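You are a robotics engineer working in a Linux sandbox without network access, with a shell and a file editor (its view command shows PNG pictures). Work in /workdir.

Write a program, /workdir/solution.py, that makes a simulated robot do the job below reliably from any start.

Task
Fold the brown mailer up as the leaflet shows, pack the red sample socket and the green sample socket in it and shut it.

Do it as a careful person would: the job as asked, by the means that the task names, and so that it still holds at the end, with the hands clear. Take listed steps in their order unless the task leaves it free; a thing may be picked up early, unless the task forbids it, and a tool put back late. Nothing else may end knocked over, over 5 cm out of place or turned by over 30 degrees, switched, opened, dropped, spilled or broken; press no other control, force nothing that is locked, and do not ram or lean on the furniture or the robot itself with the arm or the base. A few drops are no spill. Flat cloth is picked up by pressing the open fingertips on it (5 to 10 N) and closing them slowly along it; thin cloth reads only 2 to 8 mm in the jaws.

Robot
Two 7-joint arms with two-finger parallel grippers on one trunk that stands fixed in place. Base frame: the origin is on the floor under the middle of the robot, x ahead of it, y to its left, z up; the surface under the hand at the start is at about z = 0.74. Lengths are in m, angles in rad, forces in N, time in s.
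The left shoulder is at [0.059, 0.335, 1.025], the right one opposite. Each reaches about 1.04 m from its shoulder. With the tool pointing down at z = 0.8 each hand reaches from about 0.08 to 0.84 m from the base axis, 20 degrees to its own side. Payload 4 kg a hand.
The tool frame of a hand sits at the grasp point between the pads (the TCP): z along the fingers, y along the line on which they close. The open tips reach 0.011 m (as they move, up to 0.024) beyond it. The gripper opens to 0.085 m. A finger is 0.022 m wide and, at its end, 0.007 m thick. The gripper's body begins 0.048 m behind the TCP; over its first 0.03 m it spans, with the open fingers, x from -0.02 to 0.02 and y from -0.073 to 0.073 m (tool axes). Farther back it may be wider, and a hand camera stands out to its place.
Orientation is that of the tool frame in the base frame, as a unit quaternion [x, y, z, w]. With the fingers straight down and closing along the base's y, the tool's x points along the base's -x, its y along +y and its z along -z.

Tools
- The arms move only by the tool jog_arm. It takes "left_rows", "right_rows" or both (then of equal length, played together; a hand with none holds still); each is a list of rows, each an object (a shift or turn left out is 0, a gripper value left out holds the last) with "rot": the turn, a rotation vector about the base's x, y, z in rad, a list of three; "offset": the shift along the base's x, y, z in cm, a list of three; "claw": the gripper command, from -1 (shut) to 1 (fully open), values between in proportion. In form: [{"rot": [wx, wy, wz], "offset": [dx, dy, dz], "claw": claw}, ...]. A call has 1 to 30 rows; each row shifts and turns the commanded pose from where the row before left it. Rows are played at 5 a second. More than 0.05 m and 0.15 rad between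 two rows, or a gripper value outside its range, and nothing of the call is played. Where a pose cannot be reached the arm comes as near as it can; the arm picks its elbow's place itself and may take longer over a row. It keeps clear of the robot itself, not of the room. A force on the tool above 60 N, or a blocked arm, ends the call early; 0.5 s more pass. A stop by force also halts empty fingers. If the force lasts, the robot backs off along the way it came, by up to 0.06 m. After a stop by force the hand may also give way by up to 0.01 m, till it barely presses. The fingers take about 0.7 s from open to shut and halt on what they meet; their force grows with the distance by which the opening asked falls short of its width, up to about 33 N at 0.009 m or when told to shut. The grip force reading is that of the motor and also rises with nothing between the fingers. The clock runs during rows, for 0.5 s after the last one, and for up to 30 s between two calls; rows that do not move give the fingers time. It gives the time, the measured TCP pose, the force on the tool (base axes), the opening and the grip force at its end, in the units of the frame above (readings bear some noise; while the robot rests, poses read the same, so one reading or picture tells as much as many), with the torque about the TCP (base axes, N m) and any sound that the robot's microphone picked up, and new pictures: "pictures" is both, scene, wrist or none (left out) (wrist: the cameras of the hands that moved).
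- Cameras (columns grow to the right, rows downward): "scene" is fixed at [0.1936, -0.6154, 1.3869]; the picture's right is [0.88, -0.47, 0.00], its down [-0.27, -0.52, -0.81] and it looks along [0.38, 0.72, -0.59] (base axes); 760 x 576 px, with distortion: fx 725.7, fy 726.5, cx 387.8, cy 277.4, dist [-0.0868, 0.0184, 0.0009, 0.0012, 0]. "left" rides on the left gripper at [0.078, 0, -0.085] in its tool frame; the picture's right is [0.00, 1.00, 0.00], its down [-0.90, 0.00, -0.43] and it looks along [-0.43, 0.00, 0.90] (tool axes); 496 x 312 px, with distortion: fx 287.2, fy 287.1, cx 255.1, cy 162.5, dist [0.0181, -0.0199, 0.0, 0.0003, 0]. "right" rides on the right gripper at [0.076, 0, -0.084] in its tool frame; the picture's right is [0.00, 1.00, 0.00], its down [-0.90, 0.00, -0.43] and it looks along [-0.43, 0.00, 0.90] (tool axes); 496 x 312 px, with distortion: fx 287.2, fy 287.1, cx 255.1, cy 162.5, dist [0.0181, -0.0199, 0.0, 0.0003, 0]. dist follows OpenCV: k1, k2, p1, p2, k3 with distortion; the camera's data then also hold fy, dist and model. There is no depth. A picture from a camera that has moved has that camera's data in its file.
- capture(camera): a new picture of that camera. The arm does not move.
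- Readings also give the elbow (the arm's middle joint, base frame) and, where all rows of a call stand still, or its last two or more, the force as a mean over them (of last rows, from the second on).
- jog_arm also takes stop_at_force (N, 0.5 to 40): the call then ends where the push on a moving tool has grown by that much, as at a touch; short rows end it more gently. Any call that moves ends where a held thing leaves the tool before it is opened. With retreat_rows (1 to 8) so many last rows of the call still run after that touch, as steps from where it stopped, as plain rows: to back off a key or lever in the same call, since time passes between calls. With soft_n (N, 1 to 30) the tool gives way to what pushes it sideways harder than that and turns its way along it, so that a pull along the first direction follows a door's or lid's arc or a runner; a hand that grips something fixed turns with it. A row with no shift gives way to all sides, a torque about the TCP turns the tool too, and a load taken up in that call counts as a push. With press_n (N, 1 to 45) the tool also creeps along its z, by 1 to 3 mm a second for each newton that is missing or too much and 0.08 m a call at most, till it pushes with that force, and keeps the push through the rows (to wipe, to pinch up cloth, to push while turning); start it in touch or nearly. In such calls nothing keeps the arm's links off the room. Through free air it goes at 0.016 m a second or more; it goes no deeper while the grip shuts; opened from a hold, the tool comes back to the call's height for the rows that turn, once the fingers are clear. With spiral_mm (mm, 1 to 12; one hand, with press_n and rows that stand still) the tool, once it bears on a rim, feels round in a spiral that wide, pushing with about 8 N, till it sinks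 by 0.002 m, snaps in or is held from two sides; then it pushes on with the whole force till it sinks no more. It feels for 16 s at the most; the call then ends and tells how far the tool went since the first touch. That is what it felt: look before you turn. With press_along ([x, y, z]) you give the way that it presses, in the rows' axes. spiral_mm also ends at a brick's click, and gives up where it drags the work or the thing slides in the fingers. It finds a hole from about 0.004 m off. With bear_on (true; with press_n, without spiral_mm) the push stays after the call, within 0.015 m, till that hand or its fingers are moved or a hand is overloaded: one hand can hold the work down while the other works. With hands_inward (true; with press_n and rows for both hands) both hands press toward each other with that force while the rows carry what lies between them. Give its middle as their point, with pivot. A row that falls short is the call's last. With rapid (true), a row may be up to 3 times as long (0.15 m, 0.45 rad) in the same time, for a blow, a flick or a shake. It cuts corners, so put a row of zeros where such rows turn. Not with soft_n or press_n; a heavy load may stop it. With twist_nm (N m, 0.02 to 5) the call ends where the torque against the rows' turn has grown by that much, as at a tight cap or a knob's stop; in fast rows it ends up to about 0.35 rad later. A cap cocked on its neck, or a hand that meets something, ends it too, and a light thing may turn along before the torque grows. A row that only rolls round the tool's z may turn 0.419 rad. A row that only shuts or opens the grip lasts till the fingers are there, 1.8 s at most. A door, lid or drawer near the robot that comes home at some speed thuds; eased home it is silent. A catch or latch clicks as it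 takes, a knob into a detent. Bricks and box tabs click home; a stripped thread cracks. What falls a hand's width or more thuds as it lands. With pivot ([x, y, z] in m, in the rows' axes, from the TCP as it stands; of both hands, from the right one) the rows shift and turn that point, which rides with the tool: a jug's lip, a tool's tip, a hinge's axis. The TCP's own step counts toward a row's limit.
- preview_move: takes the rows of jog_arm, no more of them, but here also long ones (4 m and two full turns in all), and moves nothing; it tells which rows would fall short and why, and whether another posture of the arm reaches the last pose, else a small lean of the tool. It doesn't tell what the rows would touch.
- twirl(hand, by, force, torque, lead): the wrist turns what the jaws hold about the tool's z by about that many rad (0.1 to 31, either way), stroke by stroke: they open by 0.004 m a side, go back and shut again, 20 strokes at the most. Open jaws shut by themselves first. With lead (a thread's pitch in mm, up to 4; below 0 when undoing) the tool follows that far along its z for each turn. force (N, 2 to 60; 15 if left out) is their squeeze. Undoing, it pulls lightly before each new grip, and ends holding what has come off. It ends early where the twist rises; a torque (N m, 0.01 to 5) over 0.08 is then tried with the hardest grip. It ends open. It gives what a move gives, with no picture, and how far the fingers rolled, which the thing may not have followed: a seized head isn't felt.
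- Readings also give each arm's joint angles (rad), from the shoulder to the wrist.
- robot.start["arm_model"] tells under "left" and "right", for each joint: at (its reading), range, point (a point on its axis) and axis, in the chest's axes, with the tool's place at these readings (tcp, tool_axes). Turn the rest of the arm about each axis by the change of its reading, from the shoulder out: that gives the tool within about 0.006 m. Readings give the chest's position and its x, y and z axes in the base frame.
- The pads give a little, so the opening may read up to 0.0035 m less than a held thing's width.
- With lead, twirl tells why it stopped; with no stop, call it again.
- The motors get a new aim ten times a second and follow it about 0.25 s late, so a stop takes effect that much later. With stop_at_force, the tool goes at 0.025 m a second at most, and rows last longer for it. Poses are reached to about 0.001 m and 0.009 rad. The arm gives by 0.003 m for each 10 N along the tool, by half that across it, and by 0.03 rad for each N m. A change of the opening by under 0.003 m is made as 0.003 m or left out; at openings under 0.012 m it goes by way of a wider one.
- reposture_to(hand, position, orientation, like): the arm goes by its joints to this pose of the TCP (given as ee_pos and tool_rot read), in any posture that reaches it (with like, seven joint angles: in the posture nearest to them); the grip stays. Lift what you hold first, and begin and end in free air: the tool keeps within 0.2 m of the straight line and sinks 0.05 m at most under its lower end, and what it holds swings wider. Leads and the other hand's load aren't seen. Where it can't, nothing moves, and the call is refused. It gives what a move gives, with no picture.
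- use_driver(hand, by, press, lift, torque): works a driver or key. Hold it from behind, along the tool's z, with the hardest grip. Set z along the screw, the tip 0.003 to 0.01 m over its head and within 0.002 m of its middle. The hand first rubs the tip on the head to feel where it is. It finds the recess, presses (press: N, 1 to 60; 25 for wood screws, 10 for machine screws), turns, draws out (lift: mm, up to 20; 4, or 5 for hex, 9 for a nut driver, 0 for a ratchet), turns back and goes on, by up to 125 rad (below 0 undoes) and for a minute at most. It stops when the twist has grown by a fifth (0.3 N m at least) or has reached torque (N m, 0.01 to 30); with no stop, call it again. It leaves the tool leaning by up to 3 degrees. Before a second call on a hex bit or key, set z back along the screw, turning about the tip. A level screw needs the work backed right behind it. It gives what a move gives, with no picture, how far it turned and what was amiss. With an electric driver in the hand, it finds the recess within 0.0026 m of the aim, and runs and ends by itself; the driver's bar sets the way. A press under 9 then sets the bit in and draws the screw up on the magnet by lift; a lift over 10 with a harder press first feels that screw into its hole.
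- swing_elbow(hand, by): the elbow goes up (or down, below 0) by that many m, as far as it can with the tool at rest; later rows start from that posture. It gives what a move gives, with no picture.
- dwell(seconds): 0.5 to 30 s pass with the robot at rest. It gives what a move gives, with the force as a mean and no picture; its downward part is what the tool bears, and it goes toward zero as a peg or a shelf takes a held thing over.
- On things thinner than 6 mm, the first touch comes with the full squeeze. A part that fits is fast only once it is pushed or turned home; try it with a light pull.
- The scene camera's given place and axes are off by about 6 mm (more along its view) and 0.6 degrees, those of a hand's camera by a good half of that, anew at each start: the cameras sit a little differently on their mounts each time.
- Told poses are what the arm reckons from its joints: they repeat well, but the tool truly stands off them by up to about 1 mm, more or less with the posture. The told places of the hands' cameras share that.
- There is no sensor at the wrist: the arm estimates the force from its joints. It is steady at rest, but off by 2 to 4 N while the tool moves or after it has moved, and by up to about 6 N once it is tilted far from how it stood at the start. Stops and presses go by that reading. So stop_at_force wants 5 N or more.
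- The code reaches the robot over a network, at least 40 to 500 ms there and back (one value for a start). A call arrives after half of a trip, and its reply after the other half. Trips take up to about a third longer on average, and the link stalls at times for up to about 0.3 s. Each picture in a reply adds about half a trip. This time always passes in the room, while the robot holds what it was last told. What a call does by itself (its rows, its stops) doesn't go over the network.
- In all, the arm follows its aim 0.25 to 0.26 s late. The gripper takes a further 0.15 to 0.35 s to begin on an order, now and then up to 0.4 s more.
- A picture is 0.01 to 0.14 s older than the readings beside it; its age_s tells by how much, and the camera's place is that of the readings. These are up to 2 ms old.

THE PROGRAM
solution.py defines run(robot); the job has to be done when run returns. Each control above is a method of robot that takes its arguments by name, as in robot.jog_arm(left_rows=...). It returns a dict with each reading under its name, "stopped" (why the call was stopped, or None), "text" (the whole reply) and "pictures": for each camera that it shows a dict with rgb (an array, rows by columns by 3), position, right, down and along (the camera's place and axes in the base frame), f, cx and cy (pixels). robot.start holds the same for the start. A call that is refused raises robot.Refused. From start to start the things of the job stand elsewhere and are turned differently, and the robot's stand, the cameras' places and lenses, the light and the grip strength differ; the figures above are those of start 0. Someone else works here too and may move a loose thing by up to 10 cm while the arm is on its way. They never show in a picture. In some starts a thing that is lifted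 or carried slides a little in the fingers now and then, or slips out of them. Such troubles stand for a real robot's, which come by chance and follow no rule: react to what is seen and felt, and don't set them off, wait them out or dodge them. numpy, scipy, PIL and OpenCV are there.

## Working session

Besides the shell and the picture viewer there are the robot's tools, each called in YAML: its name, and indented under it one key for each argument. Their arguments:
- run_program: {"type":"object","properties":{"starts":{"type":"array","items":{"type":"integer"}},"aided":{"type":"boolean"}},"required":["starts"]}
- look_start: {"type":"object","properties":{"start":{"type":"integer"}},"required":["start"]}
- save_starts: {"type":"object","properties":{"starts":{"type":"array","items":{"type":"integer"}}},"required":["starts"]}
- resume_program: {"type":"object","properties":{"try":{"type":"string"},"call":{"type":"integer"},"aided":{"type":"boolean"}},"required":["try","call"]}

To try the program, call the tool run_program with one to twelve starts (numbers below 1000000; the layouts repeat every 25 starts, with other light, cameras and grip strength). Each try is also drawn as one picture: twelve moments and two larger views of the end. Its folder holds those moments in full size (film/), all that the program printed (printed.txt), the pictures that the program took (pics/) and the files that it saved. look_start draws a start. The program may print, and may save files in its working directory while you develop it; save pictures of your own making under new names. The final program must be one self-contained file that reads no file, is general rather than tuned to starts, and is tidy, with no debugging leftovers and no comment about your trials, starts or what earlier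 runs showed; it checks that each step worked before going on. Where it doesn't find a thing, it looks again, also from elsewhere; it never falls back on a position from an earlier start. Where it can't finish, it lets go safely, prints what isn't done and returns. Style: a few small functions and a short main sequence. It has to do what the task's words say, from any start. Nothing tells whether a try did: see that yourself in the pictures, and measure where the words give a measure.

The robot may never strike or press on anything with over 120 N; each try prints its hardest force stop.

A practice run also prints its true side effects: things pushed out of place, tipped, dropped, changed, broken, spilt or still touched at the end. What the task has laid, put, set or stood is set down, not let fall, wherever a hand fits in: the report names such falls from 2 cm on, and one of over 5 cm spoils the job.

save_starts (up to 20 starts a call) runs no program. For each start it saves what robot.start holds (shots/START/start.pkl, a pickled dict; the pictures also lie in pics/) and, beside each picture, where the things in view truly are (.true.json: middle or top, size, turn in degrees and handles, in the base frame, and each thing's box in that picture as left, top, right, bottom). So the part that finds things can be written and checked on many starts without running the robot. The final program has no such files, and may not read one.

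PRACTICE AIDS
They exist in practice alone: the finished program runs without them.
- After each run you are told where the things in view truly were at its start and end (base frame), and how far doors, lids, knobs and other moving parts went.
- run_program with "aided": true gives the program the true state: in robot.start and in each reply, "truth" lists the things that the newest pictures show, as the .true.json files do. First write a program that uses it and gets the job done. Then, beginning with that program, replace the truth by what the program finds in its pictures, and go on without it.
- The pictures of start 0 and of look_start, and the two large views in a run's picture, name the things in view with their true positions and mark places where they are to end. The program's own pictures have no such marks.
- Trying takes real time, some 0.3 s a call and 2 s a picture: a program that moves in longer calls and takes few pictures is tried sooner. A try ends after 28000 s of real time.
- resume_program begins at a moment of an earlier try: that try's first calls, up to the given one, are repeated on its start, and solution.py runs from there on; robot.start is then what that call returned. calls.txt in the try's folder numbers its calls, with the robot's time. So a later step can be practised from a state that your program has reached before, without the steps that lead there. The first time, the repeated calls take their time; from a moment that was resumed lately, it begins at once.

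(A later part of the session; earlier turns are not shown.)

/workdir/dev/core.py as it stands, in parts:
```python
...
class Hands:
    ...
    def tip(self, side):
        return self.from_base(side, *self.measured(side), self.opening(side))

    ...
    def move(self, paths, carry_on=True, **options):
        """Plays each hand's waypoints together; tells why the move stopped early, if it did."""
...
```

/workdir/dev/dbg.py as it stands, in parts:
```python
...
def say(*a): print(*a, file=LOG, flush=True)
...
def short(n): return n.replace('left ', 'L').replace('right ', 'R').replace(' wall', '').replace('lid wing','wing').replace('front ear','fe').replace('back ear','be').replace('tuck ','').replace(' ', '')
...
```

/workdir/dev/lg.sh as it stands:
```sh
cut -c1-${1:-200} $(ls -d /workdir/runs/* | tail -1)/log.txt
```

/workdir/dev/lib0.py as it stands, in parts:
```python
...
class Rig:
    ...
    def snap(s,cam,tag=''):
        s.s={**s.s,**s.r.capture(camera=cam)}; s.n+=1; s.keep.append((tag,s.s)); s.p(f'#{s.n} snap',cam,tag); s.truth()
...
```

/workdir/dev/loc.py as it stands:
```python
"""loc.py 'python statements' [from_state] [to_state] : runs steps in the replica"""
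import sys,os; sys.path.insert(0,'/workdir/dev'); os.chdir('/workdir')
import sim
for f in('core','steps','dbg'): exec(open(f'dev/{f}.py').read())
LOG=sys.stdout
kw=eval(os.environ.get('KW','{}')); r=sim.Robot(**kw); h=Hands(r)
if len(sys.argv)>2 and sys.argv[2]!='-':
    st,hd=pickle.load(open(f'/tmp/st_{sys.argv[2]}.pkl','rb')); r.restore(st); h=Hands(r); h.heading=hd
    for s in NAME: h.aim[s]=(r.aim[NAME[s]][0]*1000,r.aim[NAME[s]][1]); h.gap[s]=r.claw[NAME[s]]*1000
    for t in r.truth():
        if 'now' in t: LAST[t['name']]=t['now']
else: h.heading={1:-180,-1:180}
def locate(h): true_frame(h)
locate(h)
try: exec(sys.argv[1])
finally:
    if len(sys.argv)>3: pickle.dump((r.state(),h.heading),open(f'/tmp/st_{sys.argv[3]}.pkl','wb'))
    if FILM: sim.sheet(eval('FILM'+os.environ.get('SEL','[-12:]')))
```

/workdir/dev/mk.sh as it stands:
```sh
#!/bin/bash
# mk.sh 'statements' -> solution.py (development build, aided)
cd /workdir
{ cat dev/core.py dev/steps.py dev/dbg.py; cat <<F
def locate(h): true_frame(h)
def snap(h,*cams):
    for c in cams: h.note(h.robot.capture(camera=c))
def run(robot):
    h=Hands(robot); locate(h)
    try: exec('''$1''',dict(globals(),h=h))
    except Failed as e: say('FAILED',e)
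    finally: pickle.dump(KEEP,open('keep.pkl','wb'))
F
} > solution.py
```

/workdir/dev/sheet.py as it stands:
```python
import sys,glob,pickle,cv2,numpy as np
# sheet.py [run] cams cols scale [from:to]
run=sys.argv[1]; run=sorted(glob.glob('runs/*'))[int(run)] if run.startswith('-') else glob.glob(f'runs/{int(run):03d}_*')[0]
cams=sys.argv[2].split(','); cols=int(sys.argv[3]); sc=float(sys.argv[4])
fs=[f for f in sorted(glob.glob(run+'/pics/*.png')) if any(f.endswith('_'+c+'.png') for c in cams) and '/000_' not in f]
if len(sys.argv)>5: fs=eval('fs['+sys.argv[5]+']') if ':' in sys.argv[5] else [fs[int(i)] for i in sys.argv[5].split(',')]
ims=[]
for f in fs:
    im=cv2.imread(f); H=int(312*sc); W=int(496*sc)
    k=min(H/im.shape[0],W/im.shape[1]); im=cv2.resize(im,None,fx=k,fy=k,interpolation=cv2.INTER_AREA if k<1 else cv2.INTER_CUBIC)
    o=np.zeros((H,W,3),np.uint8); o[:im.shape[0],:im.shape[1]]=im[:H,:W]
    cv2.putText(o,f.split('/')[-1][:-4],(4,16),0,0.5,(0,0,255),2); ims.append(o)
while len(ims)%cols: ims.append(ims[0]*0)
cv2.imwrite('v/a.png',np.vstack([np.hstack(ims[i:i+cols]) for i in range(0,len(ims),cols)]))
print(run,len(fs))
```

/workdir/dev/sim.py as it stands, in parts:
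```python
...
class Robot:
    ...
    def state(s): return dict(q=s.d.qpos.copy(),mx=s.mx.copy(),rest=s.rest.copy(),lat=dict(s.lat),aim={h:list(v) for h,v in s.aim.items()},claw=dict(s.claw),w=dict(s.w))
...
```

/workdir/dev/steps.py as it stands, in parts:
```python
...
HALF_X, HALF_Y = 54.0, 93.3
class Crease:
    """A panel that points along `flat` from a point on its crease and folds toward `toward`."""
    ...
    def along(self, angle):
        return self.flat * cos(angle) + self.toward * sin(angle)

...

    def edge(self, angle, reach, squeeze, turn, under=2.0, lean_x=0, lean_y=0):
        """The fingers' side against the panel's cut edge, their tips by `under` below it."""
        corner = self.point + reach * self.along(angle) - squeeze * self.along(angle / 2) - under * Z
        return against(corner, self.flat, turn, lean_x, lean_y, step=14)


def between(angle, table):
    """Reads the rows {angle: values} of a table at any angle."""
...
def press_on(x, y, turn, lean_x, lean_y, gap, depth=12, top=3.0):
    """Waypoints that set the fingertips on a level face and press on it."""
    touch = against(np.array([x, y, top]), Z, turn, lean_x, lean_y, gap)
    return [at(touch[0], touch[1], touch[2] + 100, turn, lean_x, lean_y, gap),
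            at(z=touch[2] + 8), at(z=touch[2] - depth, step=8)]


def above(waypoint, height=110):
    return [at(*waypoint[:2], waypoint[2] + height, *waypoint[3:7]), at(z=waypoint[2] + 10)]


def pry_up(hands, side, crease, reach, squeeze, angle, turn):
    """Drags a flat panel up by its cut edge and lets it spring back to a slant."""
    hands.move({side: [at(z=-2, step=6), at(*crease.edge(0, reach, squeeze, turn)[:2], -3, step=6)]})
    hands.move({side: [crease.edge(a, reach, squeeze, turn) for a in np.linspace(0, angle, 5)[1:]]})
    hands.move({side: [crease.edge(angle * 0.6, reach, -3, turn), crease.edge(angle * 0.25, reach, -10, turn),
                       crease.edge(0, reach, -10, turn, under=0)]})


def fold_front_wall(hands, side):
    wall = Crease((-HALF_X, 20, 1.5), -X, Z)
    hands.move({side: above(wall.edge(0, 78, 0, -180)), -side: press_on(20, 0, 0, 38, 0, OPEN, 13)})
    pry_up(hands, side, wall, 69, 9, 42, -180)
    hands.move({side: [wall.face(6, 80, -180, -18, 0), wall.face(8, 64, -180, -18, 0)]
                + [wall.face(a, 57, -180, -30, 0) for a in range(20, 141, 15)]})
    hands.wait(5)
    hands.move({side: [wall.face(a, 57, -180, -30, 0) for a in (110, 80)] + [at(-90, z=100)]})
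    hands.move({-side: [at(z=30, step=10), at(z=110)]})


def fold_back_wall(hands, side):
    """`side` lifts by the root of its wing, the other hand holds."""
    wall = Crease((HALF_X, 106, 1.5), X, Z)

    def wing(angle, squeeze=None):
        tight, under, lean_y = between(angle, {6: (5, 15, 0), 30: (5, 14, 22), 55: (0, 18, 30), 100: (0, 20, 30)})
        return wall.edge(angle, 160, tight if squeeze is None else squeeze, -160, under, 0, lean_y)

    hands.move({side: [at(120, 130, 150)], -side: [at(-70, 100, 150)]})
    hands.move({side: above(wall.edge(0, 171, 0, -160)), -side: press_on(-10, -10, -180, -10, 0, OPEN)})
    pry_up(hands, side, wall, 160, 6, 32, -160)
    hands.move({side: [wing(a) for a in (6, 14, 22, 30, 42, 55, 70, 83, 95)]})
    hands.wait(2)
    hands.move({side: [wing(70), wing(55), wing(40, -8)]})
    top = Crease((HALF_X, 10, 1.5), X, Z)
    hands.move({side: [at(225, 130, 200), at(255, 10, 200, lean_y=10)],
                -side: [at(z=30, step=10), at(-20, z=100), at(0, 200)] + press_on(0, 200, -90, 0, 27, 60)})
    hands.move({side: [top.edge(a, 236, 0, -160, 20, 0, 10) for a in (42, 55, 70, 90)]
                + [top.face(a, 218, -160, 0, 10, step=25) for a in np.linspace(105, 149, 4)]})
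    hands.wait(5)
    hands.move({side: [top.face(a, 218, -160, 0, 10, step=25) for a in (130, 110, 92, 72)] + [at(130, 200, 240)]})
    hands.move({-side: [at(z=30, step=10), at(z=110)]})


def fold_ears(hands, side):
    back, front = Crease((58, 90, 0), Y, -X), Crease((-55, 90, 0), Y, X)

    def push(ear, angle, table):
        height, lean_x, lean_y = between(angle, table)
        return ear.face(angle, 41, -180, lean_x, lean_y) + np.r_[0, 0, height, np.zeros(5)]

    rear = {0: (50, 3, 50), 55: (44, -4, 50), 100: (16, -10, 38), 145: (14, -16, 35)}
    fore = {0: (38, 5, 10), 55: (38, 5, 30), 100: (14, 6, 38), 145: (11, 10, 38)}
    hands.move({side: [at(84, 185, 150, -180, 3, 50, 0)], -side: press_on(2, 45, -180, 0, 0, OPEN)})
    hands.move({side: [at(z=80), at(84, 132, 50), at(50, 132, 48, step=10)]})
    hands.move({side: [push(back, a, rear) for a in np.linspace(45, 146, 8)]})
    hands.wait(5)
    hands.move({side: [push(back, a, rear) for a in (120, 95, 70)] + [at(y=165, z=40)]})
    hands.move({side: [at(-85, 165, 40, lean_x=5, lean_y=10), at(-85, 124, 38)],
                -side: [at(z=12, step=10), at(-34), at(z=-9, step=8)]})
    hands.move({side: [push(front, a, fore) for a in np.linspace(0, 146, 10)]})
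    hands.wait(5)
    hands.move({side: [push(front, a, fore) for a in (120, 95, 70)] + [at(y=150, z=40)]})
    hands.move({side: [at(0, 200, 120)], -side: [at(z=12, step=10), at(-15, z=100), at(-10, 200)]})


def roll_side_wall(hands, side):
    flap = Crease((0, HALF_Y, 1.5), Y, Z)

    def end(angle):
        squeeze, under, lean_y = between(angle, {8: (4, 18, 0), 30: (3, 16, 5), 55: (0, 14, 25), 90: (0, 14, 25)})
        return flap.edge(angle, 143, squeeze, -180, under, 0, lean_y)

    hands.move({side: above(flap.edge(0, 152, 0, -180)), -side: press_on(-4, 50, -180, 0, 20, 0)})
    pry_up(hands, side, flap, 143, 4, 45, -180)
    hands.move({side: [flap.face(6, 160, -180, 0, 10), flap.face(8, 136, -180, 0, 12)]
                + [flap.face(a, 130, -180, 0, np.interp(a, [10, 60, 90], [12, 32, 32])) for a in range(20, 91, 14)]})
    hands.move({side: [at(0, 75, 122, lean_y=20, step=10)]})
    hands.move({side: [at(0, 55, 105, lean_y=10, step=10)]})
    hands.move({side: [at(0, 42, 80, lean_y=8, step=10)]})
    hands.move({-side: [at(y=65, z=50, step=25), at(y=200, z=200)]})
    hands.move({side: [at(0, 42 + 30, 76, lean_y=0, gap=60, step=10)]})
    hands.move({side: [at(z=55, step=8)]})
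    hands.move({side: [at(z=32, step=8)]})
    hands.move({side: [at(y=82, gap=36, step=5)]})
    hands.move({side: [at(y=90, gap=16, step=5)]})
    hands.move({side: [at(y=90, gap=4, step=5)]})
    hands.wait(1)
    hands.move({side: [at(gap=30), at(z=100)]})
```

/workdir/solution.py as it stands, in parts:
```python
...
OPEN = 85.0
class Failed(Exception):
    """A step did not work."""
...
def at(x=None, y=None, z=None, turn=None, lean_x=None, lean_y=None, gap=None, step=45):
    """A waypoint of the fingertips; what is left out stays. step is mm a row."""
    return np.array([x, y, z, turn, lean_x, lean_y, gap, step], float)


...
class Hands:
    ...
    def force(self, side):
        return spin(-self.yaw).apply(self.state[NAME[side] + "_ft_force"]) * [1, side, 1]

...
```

```bash
cd /workdir && python3 - <<'E'
s=open('dev/steps.py').read()
s=s.replace("-side: press_on(2, 45, -180, 0, 0, OPEN)})","-side: press_on(2, 20, -180, 0, 5, 0)})")
s=s.replace("at(-34), at(z=-9, step=8)","at(-30), at(z=-9, step=8)")
s=s.replace("press_on(-4, 50, -180, 0, 20, 0)","press_on(-4, 10, -180, 0, 10, 0)")
open('dev/steps.py','w').write(s)
E
python3 dev/loc.py "fold_ears(h,1); locate(h); fold_ears(h,-1)" back e2 | cut -c1-260; SEL="[:8]" python3 dev/loc.py "VIEW[0]=(180,10,.7,(0,.12,.07)); roll_side_wall(h,1)" e2 s1 | cut -c1-260
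```

```text
#1 ears t=5 l(84,185,150) F(0,0,0) r(2,19,3) F(-0,2,37) M(-0,0,1|-0,0)  
#2 ears t=7 l(52,132,48) F(2,2,-0) M(-0,0,1|0,0) back=88 Lbe=23 lid=-1  R.box>lid:2N
#3 ears t=10 l(22,63,9) F(-3,5,5) M(-0,-0,1|0,0) back=79 Lbe=145 lid=1  R.box>lid:1N L.bplate>Lbackear:4N L.coupler~Llidwing:3 L.driver~Llidwing:7 L~R:23 bcoupler/acoupler
#4 wait t=14 M(0,-0,1|-0,0)  L~R:23 bcoupler/acoupler
#5 ears t=17 l(31,165,40) F(0,0,0) M(0,-0,1|-0,0) Lbe=85  L.bplate>Lbackear:1N L~R:24 bcoupler/acoupler
#6 ears t=19 l(-85,124,38) F(0,0,0) r(-30,19,3) F(-0,2,37) M(0,-0,1|-0,0)  
#7 ears t=22 l(-18,64,8) F(4,7,10) M(0,-0,1|-0,0) Lfe=141  L.bplate>Lfrontear:4N R.alink>front:1N R.acoupler>front:2N R.blink>front:0N R.bcoupler>front:0N L.bcoupler>Lbackear:6N R.palm~front:2 R.knuckle~front:6 R.driver~front:8 L.knuckle~Lfrontear:7 L.knuckle~
#8 wait t=27 M(-0,-0,1|0,0)  L.palm~Lbackear:7 L.link~Lbackear:3
#9 ears t=29 l(-28,150,40) F(0,0,0) M(-0,-0,1|-0,0) Lfe=83  L.alink>Lbackear:3N L.bplate>Lfrontear:1N L.blink>Lbackear:1N L.palm~Lbackear:7 L.knuckle~Lbackear:5 L.coupler~Lbackear:2 L.knuckle~Lfrontear:8
#10 ears t=32 l(-0,200,120) F(0,0,0) r(-10,200,100) F(0,-0,0) M(-0,-0,1|-0,0)  
#11 ears t=34 r(84,185,150) F(0,-0,0) l(2,19,3) F(0,2,39) M(0,0,1|-0,0)  
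#12 ears t=37 r(52,132,48) F(3,0,-1) M(-0,0,1|-0,0) back=88 Rbe=23  L.box>lid:2N
#13 ears t=39 r(22,63,9) F(-3,5,7) M(-0,0,1|-0,0) back=78 Rbe=144  L.box>lid:2N R.aplate>Rbackear:4N R.coupler~Rlidwing:3 R.driver~Rlidwing:7 L~R:24 bcoupler/acoupler
#14 wait t=44 M(0,0,1|0,0)  L~R:23 bcoupler/acoupler
#15 ears t=46 r(31,165,40) F(0,-0,0) M(0,0,1|0,0) Rbe=85  R.aplate>Rbackear:1N L~R:24 bcoupler/acoupler
#16 ears t=48 r(-85,124,38) F(0,-0,0) l(-30,19,3) F(0,2,37) M(0,0,1|0,0)  
#17 ears t=52 r(-18,64,8) F(4,7,10) M(0,0,1|0,0) Rfe=141  R.aplate>Rfrontear:4N R.acoupler>Rbackear:6N L.link~front:-0 L.coupler~front:-0 L.palm~front:2 L.knuckle~front:6 L.driver~front:8 R.knuckle~Rfrontear:7 R.knuckle~Rbackear:4 R.link~Rbackear:3 R.box~Rlidw
#18 wait t=56 M(-0,0,1|0,0)  R.palm~Rbackear:7 R.link~Rbackear:3
#19 ears t=59 r(-28,150,40) F(0,-0,0) M(-0,0,1|0,0) Rfe=83  R.blink>Rbackear:3N R.alink>Rbackear:7N R.aplate>Rfrontear:1N R.palm~Rbackear:7 R.knuckle~Rbackear:5 R.coupler~Rbackear:2 R.knuckle~Rfrontear:8
#20 ears t=61 r(-0,200,120) F(0,-0,0) l(-10,200,100) F(0,0,0) M(-0,0,1|0,0)  
#1 side_wal t=3 l(-0,252,10) F(0,0,0) r(-4,7,4) F(0,3,39) M(-0,0,1|0,0)  
#2 p t=4 l(-0,243,0) F(-0,6,9) M(0,0,1|0,0)  
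#3 p t=7 l(0,197,99) F(0,0,0) M(0,0,1|-0,0) Louter=2  
#4 p t=9 l(-0,253,2) F(0,0,0) M(0,0,1|0,0)  
#5 side_wal t=14 l(-0,100,128) F(0,0,0) M(0,0,1|0,0)  
#6 side_wal t=15 l(-0,75,122) F(0,0,0) M(0,0,1|0,0)  
#7 side_wal t=16 l(-0,55,105) F(0,0,0) M(0,0,1|0,0)  L~R:2 bcoupler/wrist
#8 side_wal t=18 l(-0,42,80) F(0,0,0) M(0,0,1|0,0)  L~R:-15 bplate/palm
#9 side_wal t=20 r(-4,200,200) F(0,-0,0) M(0,-4,1|0,0)  L~R:-10 bcoupler/cyl
#10 side_wal t=21 l(0,72,76) F(0,0,0) M(0,-4,1|0,0)  
#11 side_wal t=22 l(-0,72,55) F(0,0,0) M(0,-4,1|0,0)  
#12 side_wal t=24 l(0,72,32) F(0,0,0) M(0,-4,1|0,0)  
#13 side_wal t=25 l(-0,82,32) F(0,0,0) M(0,-4,1|0,0)  
#14 side_wal t=26 l(0,90,32) F(0,0,0) M(0,-4,1|0,0)  
#15 side_wal t=26 l(0,90,32) F(0,0,0) M(-0,-4,1|0,0)  
#16 wait t=28 M(-0,-4,1|0,0)  
#17 side_wal t=29 l(0,90,100) F(0,0,0) M(-0,-4,1|0,0)  
```

```bash
cd /workdir && SEL="[-8:]" python3 dev/loc.py "VIEW[0]=(180,3,.35,(0,.2,.03))
flap = Crease((0, HALF_Y, 1.5), Y, Z); side=1
h.move({side: above(flap.edge(0, 152, 0, -180)), -side: press_on(-4, 10, -180, 0, 10, 0)})
h.move({side: [at(z=-2, step=6), at(*flap.edge(0, 143, 4, -180)[:2], -3, step=6)]})
for a in (1,2,3,4,6,8,11,15): h.move({side: [flap.edge(a, 143, 4, -180)]})
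" e2 | cut -c1-260
```

```text
#1 le> t=3 l(-0,252,10) F(0,0,0) r(-4,7,4) F(0,3,39) M(-0,0,1|0,0)  
#2 le> t=4 l(-0,243,0) F(-0,6,9) M(0,0,1|0,0)  
#3 le> t=5 l(-0,243,2) F(-0,6,-0) M(0,0,1|0,0)  
#4 le> t=6 l(0,243,4) F(0,6,-0) M(-0,-0,1|0,0)  
#5 le> t=7 l(0,242,7) F(-0,6,0) M(-0,-0,1|0,0)  
#6 le> t=8 l(0,242,9) F(0,6,0) M(-0,-0,1|0,0) Louter=2  
#7 le> t=8 l(0,242,14) F(-0,6,0) M(-0,-0,1|0,0) Linner=3 Lwalltop=3  
#8 le> t=9 l(0,241,19) F(0,6,0) M(-0,-0,1|0,0)  
#9 le> t=10 l(0,240,27) F(0,6,0) M(-0,-0,1|0,0) Linner=5 Louter=5 Lwalltop=5  
#10 le> t=10 l(0,237,36) F(-1,5,0) M(-0,-0,1|0,0) Louter=8  
```

View /workdir/v/a.png

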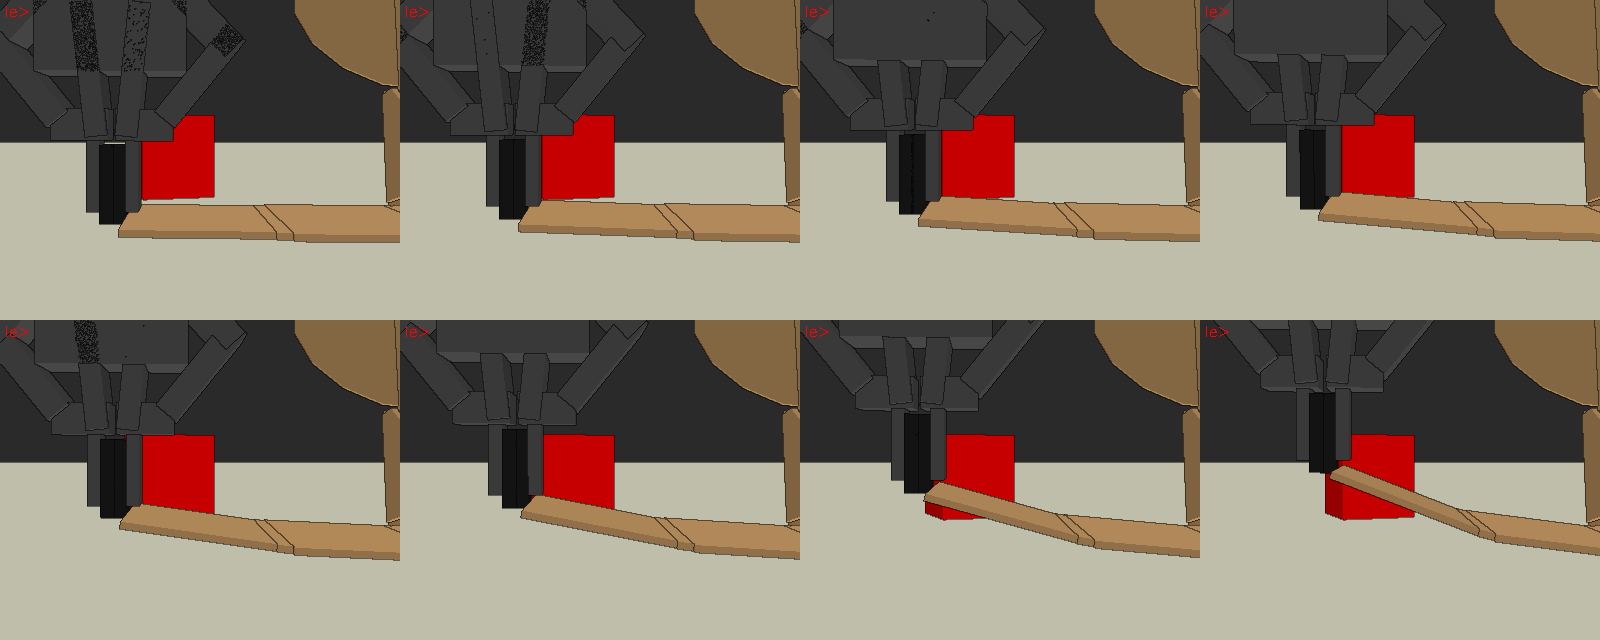

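```bash
cd /workdir && dev/mk.sh 'fold_back_wall(h,1); snap(h,"scene"); locate(h); fold_ears(h,1); snap(h,"scene"); locate(h); fold_ears(h,-1); snap(h,"scene","left")'
```

```text
(no output)
```

resume_program:
  try: "017_start0"
  call: 9
  aided: true

```text
start 0: the program ran to its end; ended at 148 s after 40 calls; force stops 0; side effects: none; picture: runs/019_start0/film.png
truly, at the start (base frame, m): brown mailer middle [0.39, 0.028, 0.741], turned -89.0 degrees; red sample socket middle [0.523, 0.255, 0.768], turned -69.0 degrees; brown mailer inside top [0.394, 0.028, 0.743], turned -89.0 degrees; green sample socket middle [0.615, -0.22, 0.768], turned -145.0 degrees; socket lid middle [0.526, 0.257, 0.794], turned to -0.0 degrees (shut 0.0, open 115.0); brown mailer left back ear middle [0.475, 0.143, 0.741], turned to 0.0 degrees (shut 90.0, open 0.0); brown mailer left inner wall middle [0.387, 0.231, 0.741], turned to 0.0 degrees (shut 90.0, open 0.0); brown mailer left wall top middle [0.387, 0.193, 0.741], turned to 0.0 degrees (shut 90.0, open 0.0); brown mailer left lid wing middle [0.564, 0.138, 0.741], turned to 0.0 degrees (shut 90.0, open 0.0); brown mailer left outer wall middle [0.388, 0.156, 0.741], turned to -0.0 degrees (shut 90.0, open 0.0); yellow plug middle [0.444, 0.392, 0.746], turned 90.0 degrees; brown mailer right wall top middle [0.393, -0.138, 0.741], turned to 0.0 degrees (shut 90.0, open 0.0); brown mailer right inner wall middle [0.393, -0.175, 0.741], turned to 0.0 degrees (shut 90.0, open 0.0); brown mailer right outer wall middle [0.392, -0.1, 0.741], turned to -0.0 degrees (shut 90.0, open 0.0); brown mailer right back ear middle [0.479, -0.085, 0.741], turned to 0.0 degrees (shut 90.0, open 0.0);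 green plug middle [0.392, 0.392, 0.746], turned 90.0 degrees
truly, at the end (base frame, m): brown mailer middle [0.394, 0.027, 0.741], turned -89.0 degrees; red sample socket middle [0.523, 0.255, 0.768], turned -69.0 degrees; brown mailer inside top [0.398, 0.027, 0.743], turned -89.0 degrees; brown mailer left inner wall middle [0.389, 0.23, 0.742], turned to 0.0 degrees (shut 90.0, open 0.0); brown mailer left wall top middle [0.39, 0.193, 0.742], turned to 0.2 degrees (shut 90.0, open 0.0); brown mailer right inner wall middle [0.399, -0.176, 0.742], turned to 0.4 degrees (shut 90.0, open 0.0); brown mailer left front ear middle [0.354, 0.119, 0.779], turned to 84.5 degrees (shut 90.0, open 0.0); brown mailer left outer wall middle [0.391, 0.155, 0.742], turned to 0.0 degrees (shut 90.0, open 0.0); brown mailer right wall top middle [0.398, -0.139, 0.742], turned to -0.4 degrees (shut 90.0, open 0.0); brown mailer right front ear middle [0.358, -0.066, 0.779], turned to 83.9 degrees (shut 90.0, open 0.0); brown mailer right outer wall middle [0.397, -0.101, 0.742], turned to 0.1 degrees (shut 90.0, open 0.0); socket lid middle [0.526, 0.257, 0.794], turned to -0.0 degrees (shut 0.0, open 115.0); brown mailer left back ear middle [0.478, 0.143, 0.742], turned to 0.2 degrees (shut 90.0, open 0.0); brown mailer right back ear middle [0.484, -0.085, 0.742], turned to 0.3 degrees (shut 90.0, open 0.0); green plug middle [0.392, 0.392, 0.746], turned 90.0 degrees; red plug middle [0.34, 0.392, 0.746], turned 90.0 degrees
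truly, parts that move: socket lid turns from 0 (shut) to 115 (open) degrees: -0 at the start, -0 to -0 on the way, -0 at the end; brown mailer left back ear turns from 90 (shut) to 0 (open) degrees: 0 at the start, 0 to 0.3 on the way, 0.2 at the end; brown mailer left inner wall turns from 90 (shut) to 0 (open) degrees: 0 at the start, -0.1 to 0 on the way, 0 at the end; brown mailer left wall top turns from 90 (shut) to 0 (open) degrees: 0 at the start, -0.1 to 0.2 on the way, 0.2 at the end; brown mailer left lid wing turns from 90 (shut) to 0 (open) degrees: 0 at the start, 0 to 1.1 on the way, 1 at the end; brown mailer left outer wall turns from 90 (shut) to 0 (open) degrees: -0 at the start, -0 to 0.1 on the way, 0 at the end; brown mailer right wall top turns from 90 (shut) to 0 (open) degrees: 0 at the start, -0.4 to 0 on the way, -0.4 at the end; brown mailer right inner wall turns from 90 (shut) to 0 (open) degrees: 0 at the start, 0 to 0.5 on the way, 0.4 at the end
```

```bash
cd /workdir && dev/lg.sh 240
```

```text
#1 back_wal t=30 l(121,129,149) F(-1,0,-2) r(-69,100,150) F(0,-1,1) M(0,0,2|0,0) front=79 
#2 back_wal t=36 l(238,103,9) F(0,-0,-1) r(-3,-12,4) F(-3,4,25) M(0,0,1|0,0) 
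#3 p t=38 l(226,103,-0) F(8,-0,1) M(0,0,1|0,0) 
#4 p t=40 l(196,103,83) F(0,-1,-1) M(0,0,1|1,0) 
#5 p t=42 l(236,103,2) F(-0,-1,1) M(0,0,1|1,0) 
#6 back_wal t=48 l(53,104,142) F(0,2,-0) M(0,0,1|1,0) 
#7 wait t=50 M(0,1,1|1,0) 
#8 back_wal t=53 l(197,103,92) F(-0,1,0) M(0,1,1|1,0) 
#10 back_wal t=61 l(255,9,200) F(0,-1,-0) r(1,189,7) F(-1,2,28) o63.2 M(0,0,2|1,0) 
#12 back_wal t=69 l(-119,7,115) F(0,-1,-0) M(0,0,2|1,0) 
#13 wait t=74 M(0,0,2|1,0) 
#14 back_wal t=79 l(131,200,240) F(0,-0,-1) M(0,0,2|1,0) 
#16  t=81 r(1,190,111) F(1,-1,1) M(0,0,2|1,0) 
#16 back_wal t=81 r(1,190,111) F(1,-1,1) M(0,0,2|1,0) 
#18 ears t=86 l(85,184,150) F(0,-0,0) r(2,18,2) F(-3,5,24) M(0,0,1|0,0) 
#19 ears t=88 l(50,132,48) F(1,0,1) M(0,1,1|0,0) 
#20 ears t=91 l(24,61,7) F(1,1,2) M(0,1,1|0,0) 
#21 wait t=97 M(0,1,1|0,0) 
#22 ears t=99 l(31,166,40) F(0,1,2) M(0,1,1|0,0) 
#23 ears t=101 l(-85,124,37) F(-1,-0,0) r(-30,18,2) F(-4,3,26) M(0,1,1|0,0) 
#24 ears t=104 l(-19,62,6) F(2,1,5) M(1,1,1|-1,0) front=82 Lfe=145 
#25 wait t=110 M(1,1,1|-1,0) 
#26 ears t=112 l(-28,150,39) F(-1,-0,0) M(1,1,1|-1,0) front=78 Lfe=85 
#27 ears t=115 l(-0,200,120) F(-2,-0,-0) r(-10,200,100) F(1,-0,1) M(1,1,2|-1,0) 
#29 ears t=118 r(84,185,150) F(1,0,-0) l(2,18,2) F(-4,6,28) M(0,0,1|0,0) 
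#30 ears t=120 r(50,132,48) F(2,-0,-1) M(0,0,1|0,0) 
#31 ears t=122 r(23,60,8) F(-1,-0,2) M(0,0,1|0,0) 
#32 wait t=128 M(-0,-1,1|0,0) 
#33 ears t=130 r(31,165,40) F(0,0,-0) M(-0,-1,1|0,0) 
#34 ears t=132 r(-85,123,37) F(-1,-1,1) l(-30,19,2) F(-3,5,30) M(0,0,1|0,0) 
#35 ears t=136 r(-19,61,7) F(3,1,3) M(-0,-1,1|0,0) front=83 Rfe=144 
#36 wait t=141 M(-0,-1,1|0,0) 
#37 ears t=144 r(-28,149,39) F(1,-1,-1) M(-0,-1,1|0,0) front=78 Rfe=84 
#38 ears t=147 r(0,200,119) F(-0,-1,-1) l(-10,200,100) F(-1,-1,-1) M(-0,-1,1|0,0) 
```

```bash
cd /workdir && cat > dev/x.py <<'E'
def fine(h):
    side=1
    wall = Crease((HALF_X, 106, 1.5), X, Z)
    h.move({side: [at(120, 130, 150)], -side: [at(-70, 100, 150)]})
    h.move({side: above(wall.edge(0, 171, 0, -160))[:1], -side: press_on(-10, -10, -180, -10, 0, OPEN)})
    snap(h,'left')
    say([t['name'] for t in h.state['truth']])
    for sq,z in((6,-6),(10,-6)):
        h.move({side: above(wall.edge(0, 171, 0, -160))[1:]})
        h.move({side: [at(z=z, step=6)]})
        h.move({side: [at(*wall.edge(0, 160, sq, -160)[:2], z, step=6)]})
        snap(h,'left')
        for a in (0.5,1.5,2.5,4,6,9,12,16):
            h.move({side: [wall.edge(a, 160, sq, -160)]})
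            say('   ',h.tip(1)[:3],[(short(t['name'][13:]),t['now']) for t in h.state['truth'] if t['name'][13:] in('back wall','lid','left lid wing','tuck flap')])
        snap(h,'left')
        h.move({side: [wall.edge(8, 160, -10, -160)]})
E
sed -i 's#cat dev/core.py dev/steps.py dev/dbg.py;#cat dev/core.py dev/steps.py dev/dbg.py dev/x.py;#' dev/mk.sh; dev/mk.sh 'fine(h)'
```

```text
(no output)
```

resume_program:
  try: "017_start0"
  call: 9
  aided: true

```text
start 0: the program ran to its end; ended at 58 s after 31 calls; force stops 0; side effects: sample box is still touched; picture: runs/020_start0/film.png
truly, at the start (base frame, m): brown mailer middle [0.39, 0.028, 0.741], turned -89.0 degrees; red sample socket middle [0.523, 0.255, 0.768], turned -69.0 degrees; brown mailer inside top [0.394, 0.028, 0.743], turned -89.0 degrees; green sample socket middle [0.615, -0.22, 0.768], turned -145.0 degrees; socket lid middle [0.526, 0.257, 0.794], turned to -0.0 degrees (shut 0.0, open 115.0); brown mailer left back ear middle [0.475, 0.143, 0.741], turned to 0.0 degrees (shut 90.0, open 0.0); brown mailer left inner wall middle [0.387, 0.231, 0.741], turned to 0.0 degrees (shut 90.0, open 0.0); brown mailer left wall top middle [0.387, 0.193, 0.741], turned to 0.0 degrees (shut 90.0, open 0.0); brown mailer left lid wing middle [0.564, 0.138, 0.741], turned to 0.0 degrees (shut 90.0, open 0.0); brown mailer left outer wall middle [0.388, 0.156, 0.741], turned to -0.0 degrees (shut 90.0, open 0.0); yellow plug middle [0.444, 0.392, 0.746], turned 90.0 degrees; brown mailer right wall top middle [0.393, -0.138, 0.741], turned to 0.0 degrees (shut 90.0, open 0.0); brown mailer right inner wall middle [0.393, -0.175, 0.741], turned to 0.0 degrees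 (shut 90.0, open 0.0); brown mailer right outer wall middle [0.392, -0.1, 0.741], turned to -0.0 degrees (shut 90.0, open 0.0); brown mailer right back ear middle [0.479, -0.085, 0.741], turned to 0.0 degrees (shut 90.0, open 0.0); green plug middle [0.392, 0.392, 0.746], turned 90.0 degrees
truly, at the end (base frame, m): brown mailer middle [0.392, 0.028, 0.741], turned -88.0 degrees; red sample socket middle [0.523, 0.255, 0.768], turned -69.0 degrees; brown mailer inside top [0.396, 0.028, 0.743], turned -88.0 degrees; green sample socket middle [0.615, -0.22, 0.768], turned -145.0 degrees; brown mailer front wall middle [0.331, 0.025, 0.775], turned to 78.9 degrees (shut 90.0, open 0.0); brown mailer left lid wing middle [0.562, 0.142, 0.743], turned to 1.2 degrees (shut 90.0, open 0.0); brown mailer back wall middle [0.48, 0.031, 0.742], turned to 0.6 degrees (shut 90.0, open 0.0); brown mailer tuck flap middle [0.65, 0.038, 0.742], turned to -0.1 degrees (shut 90.0, open 0.0); brown mailer left outer wall middle [0.386, 0.156, 0.742], turned to 0.4 degrees (shut 90.0, open 0.0); brown mailer left front ear middle [0.326, 0.139, 0.774], turned to -1.1 degrees (shut 90.0, open 0.0); brown mailer lid middle [0.567, 0.035, 0.742], turned to -0.9 degrees (shut 90.0, open 0.0); brown mailer left back ear middle [0.474, 0.145, 0.742], turned to 0.2 degrees (shut 90.0, open 0.0); brown mailer right front ear middle [0.335, -0.088, 0.774], turned to -1.1 degrees (shut 90.0, open 0.0); brown mailer right outer wall middle [0.397, -0.1, 0.742], turned to 0.1 degrees (shut 90.0, open 0.0); brown mailer right back ear middle [0.483, -0.082, 0.742], turned to 0.3 degrees (shut 90.0, open 0.0); socket lid middle [0.526, 0.257, 0.794], turned to -0.0 degrees (shut 0.0, open 115.0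)
truly, parts that move: socket lid turns from 0 (shut) to 115 (open) degrees: -0 at the start, -0 to -0 on the way, -0 at the end; brown mailer left back ear turns from 90 (shut) to 0 (open) degrees: 0 at the start, 0 to 0.3 on the way, 0.2 at the end; brown mailer left inner wall turns from 90 (shut) to 0 (open) degrees: 0 at the start, 0 to 0 on the way, 0 at the end; brown mailer left wall top turns from 90 (shut) to 0 (open) degrees: 0 at the start, -0.1 to 0 on the way, -0.1 at the end; brown mailer left lid wing turns from 90 (shut) to 0 (open) degrees: 0 at the start, 0 to 5.1 on the way, 1.2 at the end; brown mailer left outer wall turns from 90 (shut) to 0 (open) degrees: -0 at the start, -0 to 0.4 on the way, 0.4 at the end; brown mailer right wall top turns from 90 (shut) to 0 (open) degrees: 0 at the start, -0.1 to 0 on the way, -0.1 at the end; brown mailer right inner wall turns from 90 (shut) to 0 (open) degrees: 0 at the start, 0 to 0 on the way, -0 at the end
```

```bash
cd /workdir && dev/lg.sh 440; python3 dev/sheet.py -1 left 3 1.2
```

```text
#1  t=30 l(121,129,149) F(-1,-0,-1) r(-69,100,150) F(1,-1,1) M(0,0,2|0,0) front=79 
#2  t=36 l(238,103,109) F(-1,0,0) r(-3,-11,4) F(-4,4,26) M(0,0,1|0,0) 
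['brown mailer', 'red sample socket', 'brown mailer inside', 'green sample socket', 'brown mailer front wall', 'brown mailer back wall', 'brown mailer left outer wall', 'brown mailer left front ear', 'brown mailer right front ear', 'brown mailer left back ear', 'brown mailer right outer wall', 'brown mailer left lid wing', 'brown mailer left wall top', 'brown mailer right back ear', 'brown mailer tuck flap', 'brown mailer right wall top
#4  t=37 l(238,103,9) F(-0,-0,-1) M(0,0,1|0,0) 
#5  t=38 l(238,102,-0) F(-3,1,9) M(0,0,1|0,0) 
#6  t=40 l(226,103,0) F(5,-0,5) M(0,0,1|0,0) 
#8  t=40 l(225,104,2) F(8,1,-1) M(0,0,1|1,0) 
    [225.3 104.3   1.7] [('Lwing', 0.1), ('back', 0.6), ('flap', 0.0), ('lid', 0.1)]
#9  t=41 l(225,104,4) F(6,1,-1) M(0,0,1|1,0) 
    [225.3 104.4   4.4] [('Lwing', 0.5), ('back', 1.2), ('flap', 0.0), ('lid', 0.5)]
#10  t=42 l(225,105,7) F(6,-0,-1) M(0,0,1|1,0) 
    [225.4 104.5   7. ] [('Lwing', 0.9), ('back', 1.9), ('flap', 0.0), ('lid', 0.9)]
#11  t=43 l(225,105,11) F(6,-0,-1) M(0,0,1|1,0) back=3 
    [225.  104.6  11.1] [('Lwing', 1.5), ('back', 2.8), ('flap', 0.0), ('lid', 1.7)]
#12  t=44 l(224,104,16) F(4,-0,-2) M(0,0,1|1,0) Lwing=2 lid=3 
    [224.3 104.3  16.5] [('Lwing', 2.1), ('back', 4.1), ('flap', 0.0), ('lid', 2.8)]
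#13  t=44 l(223,105,25) F(4,0,-1) M(0,0,1|1,0) back=6 
    [223.1 104.5  24.9] [('Lwing', 2.8), ('back', 6.0), ('flap', 0.0), ('lid', 4.5)]
#14  t=45 l(222,105,33) F(5,0,-1) M(0,0,1|1,0) lid=6 
    [221.7 104.7  32.8] [('Lwing', 3.8), ('back', 7.7), ('flap', 0.0), ('lid', 6.3)]
#15  t=46 l(219,105,44) F(7,0,-0) M(0,0,1|1,0) back=10 Lwing=4 lid=9 
    [219.2 104.9  44. ] [('Lwing', 4.4), ('back', 10.3), ('flap', 0.0), ('lid', 8.7)]
#17  t=47 l(236,103,22) F(0,-2,-1) M(0,0,1|1,0) back=1 Lwing=1 lid=-1 
#18  t=48 l(235,103,9) F(-1,-0,-1) M(0,0,1|1,0) 
#19  t=49 l(236,103,-0) F(-3,0,9) M(0,0,1|1,0) 
#20  t=50 l(226,103,0) F(10,-1,5) M(0,0,1|1,0) 
#22  t=51 l(223,106,2) F(9,1,-1) M(-1,1,1|1,0) 
    [223.4 105.8   2.2] [('Lwing', 1.1), ('back', 0.6), ('flap', 0.0), ('lid', 0.3)]
#23  t=52 l(224,105,5) F(8,1,-1) M(-1,1,1|1,0) 
    [223.5 105.5   4.8] [('Lwing', 1.5), ('back', 1.4), ('flap', 0.0), ('lid', 0.6)]
#24  t=53 l(223,106,8) F(8,1,-1) M(-1,1,1|1,0) lid=1 
    [223.  105.7   7.7] [('Lwing', 1.9), ('back', 2.1), ('flap', 0.0), ('lid', 1.1)]
#25  t=54 l(223,106,11) F(8,2,-2) M(-1,1,1|1,0) back=3 
    [222.9 105.8  11.5] [('Lwing', 2.5), ('back', 2.9), ('flap', 0.0), ('lid', 1.9)]
#26  t=54 l(222,106,17) F(8,1,-2) M(-1,1,1|1,0) Lwing=3 lid=3 
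    [222.3 105.8  17.4] [('Lwing', 3.1), ('back', 4.1), ('flap', 0.0), ('lid', 3.2)]
#27  t=55 l(221,106,25) F(8,1,-0) M(-1,1,1|1,0) back=6 
    [221.1 105.8  25.2] [('Lwing', 4.3), ('back', 5.8), ('flap', 0.0), ('lid', 5.1)]
#28  t=56 l(220,106,33) F(8,2,-2) M(-1,1,1|1,0) back=8 lid=7 
    [219.6 105.6  33.2] [('Lwing', 4.8), ('back', 7.7), ('flap', 0.0), ('lid', 6.7)]
#29  t=57 l(217,106,44) F(8,1,1) M(-1,1,1|1,0) back=10 Lwing=5 lid=10 
    [216.7 105.7  44.2] [('Lwing', 5.1), ('back', 10.0), ('flap', 0.0), ('lid', 9.5)]
#31  t=58 l(235,103,22) F(-1,0,1) M(-1,1,1|1,0) back=1 Lwing=1 lid=-1 
runs/020_start0 5
```

View /workdir/v/a.png

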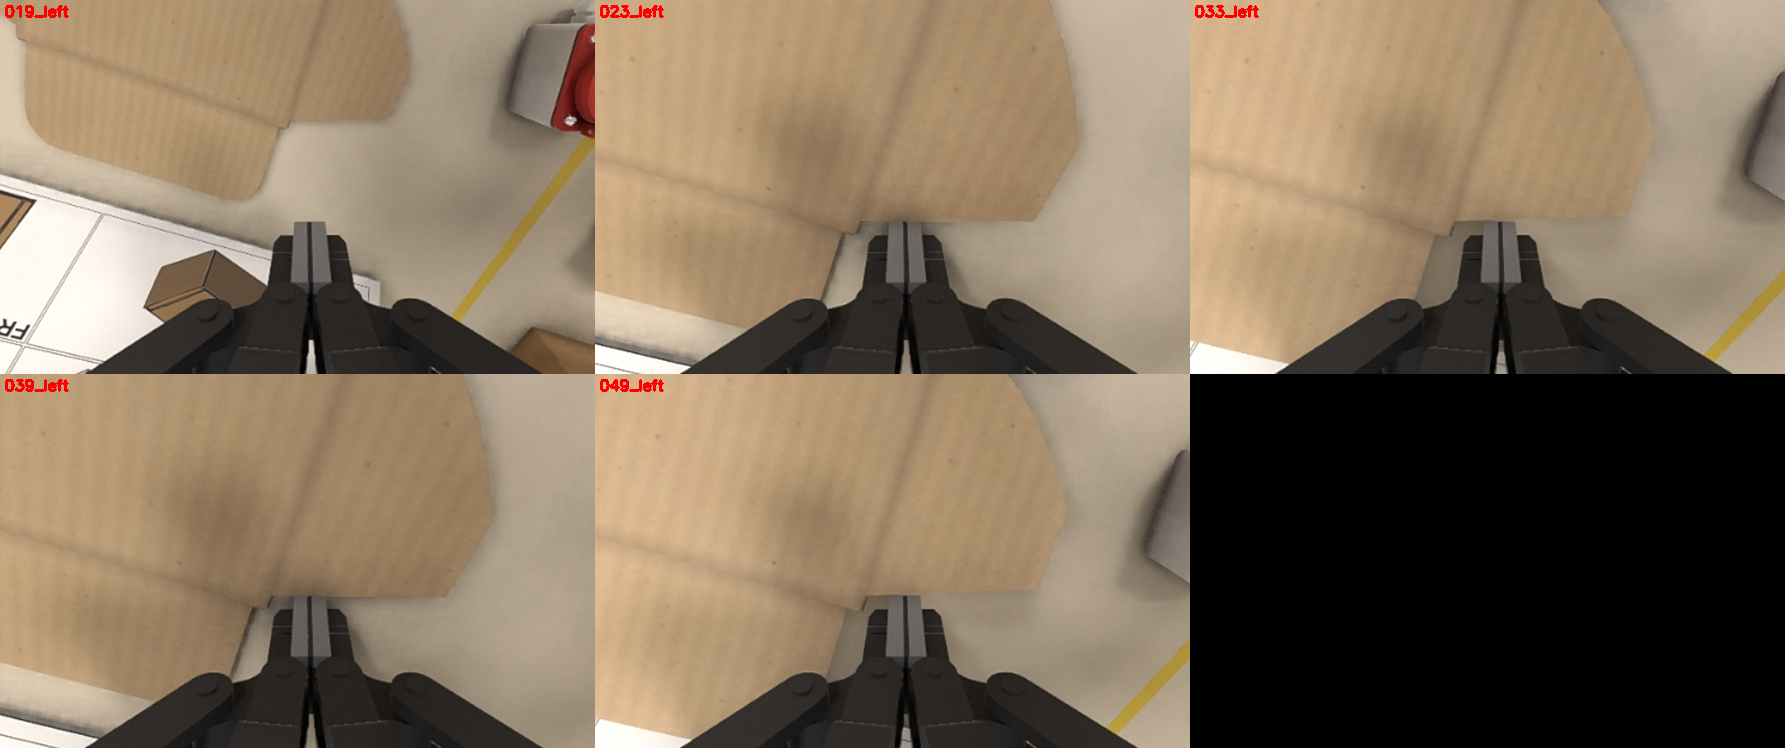

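```bash
cd /workdir && python3 - <<'E'
s=open('dev/steps.py').read()
a=s.index('def pry_up'); b=s.index('def fold_front_wall')
s=s[:a]+'''def pry_up(hands, side, crease, reach, angle, turn, slack=0):
    """Drags a flat panel up by its cut edge and lets it spring back to a slant."""
    for squeeze in (9, 11, 13):
        stroke = [crease.edge(a, reach, squeeze + slack * a / angle, turn, step=step)
                  for a, step in ((3, 2), (8, 4), (angle / 2, 7), (angle, 9))]
        hands.move({side: [at(z=-6, step=6), at(*crease.edge(0, reach, squeeze, turn)[:2], -6, step=5)]})
        hands.move({side: stroke})
        pushing = hands.force(side)
        hands.move({side: [crease.edge(angle * 0.6, reach, -3, turn), crease.edge(angle * 0.25, reach, -10, turn),
                           crease.edge(0, reach, -10, turn, under=-2)]})
        if (pushing - hands.force(side)) @ crease.along(angle + 15) > 3:
            return
    raise Failed("a panel does not come up from the table")


'''+s[b:]
s=s.replace('def edge(self, angle, reach, squeeze, turn, under=2.0, lean_x=0, lean_y=0):','def edge(self, angle, reach, squeeze, turn, under=2.0, lean_x=0, lean_y=0, step=14):').replace('turn, lean_x, lean_y, step=14)\n\n\ndef between','turn, lean_x, lean_y, step=step)\n\n\ndef between')
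s=s.replace('pry_up(hands, side, wall, 69, 9, 42, -180)','pry_up(hands, side, wall, 69, 42, -180)')
s=s.replace('pry_up(hands, side, wall, 160, 6, 32, -160)','pry_up(hands, side, wall, 160, 32, -160)')
s=s.replace('pry_up(hands, side, flap, 143, 4, 45, -180)','pry_up(hands, side, flap, 143, 30, -180, 6)')
s=s.replace("press_on(-10, -10, -180, -10, 0, OPEN)","press_on(-10, -10, -180, -10, 0, OPEN, 15)")
s=s.replace("press_on(-4, 10, -180, 0, 10, 0)","press_on(-4, 15, -180, 0, 28, 0)")
open('dev/steps.py','w').write(s)
E
SEL="[2:]" python3 dev/loc.py "VIEW[0]=(180,10,.7,(0,.12,.07)); roll_side_wall(h,1)" e2 s1 | cut -c1-260;  dev/mk.sh 'fold_back_wall(h,1); snap(h,"scene"); locate(h); fold_ears(h,1); snap(h,"scene"); locate(h); fold_ears(h,-1); snap(h,"scene","left")'; sed -i 's/^def run(robot):/def run(robot):/' solution.py
```

```text
#1 side_wal t=3 l(-0,252,10) F(0,0,0) r(-2,8,6) F(3,4,31) M(-12,-2,1|-3,0) back=77 front=92 Rbe=70 Rfe=81  R.bcoupler>Rfrontear:14N R.bcoupler>Rbackear:9N R.driver~Rfrontear:2 R.driver~Rbackear:1 R.box~lid:5
#2 p t=5 l(-0,241,0) F(-0,12,18) o-2.4 M(-12,-2,1|-3,0)  R.bcoupler>Rfrontear:6N R.bcoupler>Rbackear:1N R.box~lid:5 R.driver~Rbackear:1 R.driver~Rfrontear:2
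#3 p t=9 l(-1,212,68) F(-2,4,1) M(-12,-2,1|-3,0) Linner=36 Louter=8 Lwalltop=12 Rfe=78  R.bcoupler>Rfrontear:5N R.bcoupler>Rbackear:1N R.box~lid:5 R.driver~Rfrontear:1 R.driver~Rbackear:1
#4 p t=11 l(-0,253,4) F(0,0,0) M(-12,-2,1|-3,0) Linner=14 Louter=0 Lwalltop=-0  R.bcoupler>Rfrontear:2N R.bcoupler>Rbackear:1N R.box~lid:5 R.driver~Rfrontear:1 R.driver~Rbackear:1
#5 side_wal t=16 l(-0,100,128) F(0,0,0) M(-12,-2,1|-3,0)  R.bcoupler>Rfrontear:2N R.bcoupler>Rbackear:1N R.box~lid:5 R.driver~Rfrontear:1 R.driver~Rbackear:1
#6 side_wal t=18 l(-0,75,122) F(0,0,0) M(-12,-2,1|-3,0)  R.bcoupler>Rfrontear:2N R.bcoupler>Rbackear:1N R.box~lid:5 R.driver~Rfrontear:1 R.driver~Rbackear:1
#7 side_wal t=19 l(-0,55,105) F(0,0,0) M(-12,-2,1|-3,0)  R.bcoupler>Rfrontear:2N R.bcoupler>Rbackear:1N R.box~lid:5 R.driver~Rfrontear:1 R.driver~Rbackear:1
#8 side_wal t=20 l(-0,42,80) F(0,0,0) M(-12,-2,1|-3,0)  R.bcoupler>Rfrontear:2N R.bcoupler>Rbackear:1N R.box~lid:5 R.driver~Rfrontear:1 R.driver~Rbackear:1 L~R:17 bknuckle/acoupler
#9 side_wal t=22 r(-4,200,200) F(0,-0,0) M(-11,-31,1|-3,0) back=79 front=81 Rbe=85 Rfe=83  R.bcoupler>Rfrontear:3N R.bcoupler>Rbackear:1N R.box~lid:5 R.driver~Rfrontear:1 R.driver~Rbackear:1 L~R:17 bknuckle/acoupler
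#10 side_wal t=24 l(0,72,76) F(0,0,0) M(-11,-31,1|-3,0)  
#11 side_wal t=25 l(-0,72,55) F(0,0,0) M(-11,-31,1|-3,0)  
#12 side_wal t=26 l(0,72,32) F(0,0,0) M(-11,-31,1|-3,0)  
#13 side_wal t=27 l(-0,82,32) F(-0,-0,0) M(-11,-31,1|-3,0) Lbe=80  
#14 side_wal t=28 l(-0,90,32) F(-0,-0,0) M(-11,-16,1|-2,0) Lbe=76  
#15 side_wal t=29 l(-0,90,32) F(-0,-0,0) M(-9,-8,1|-2,0) Lbe=80  
#16 wait t=30 M(-9,-8,1|-2,0)  
#17 side_wal t=31 l(0,90,100) F(0,0,0) M(-9,-8,1|-2,0) Lbe=85  
```

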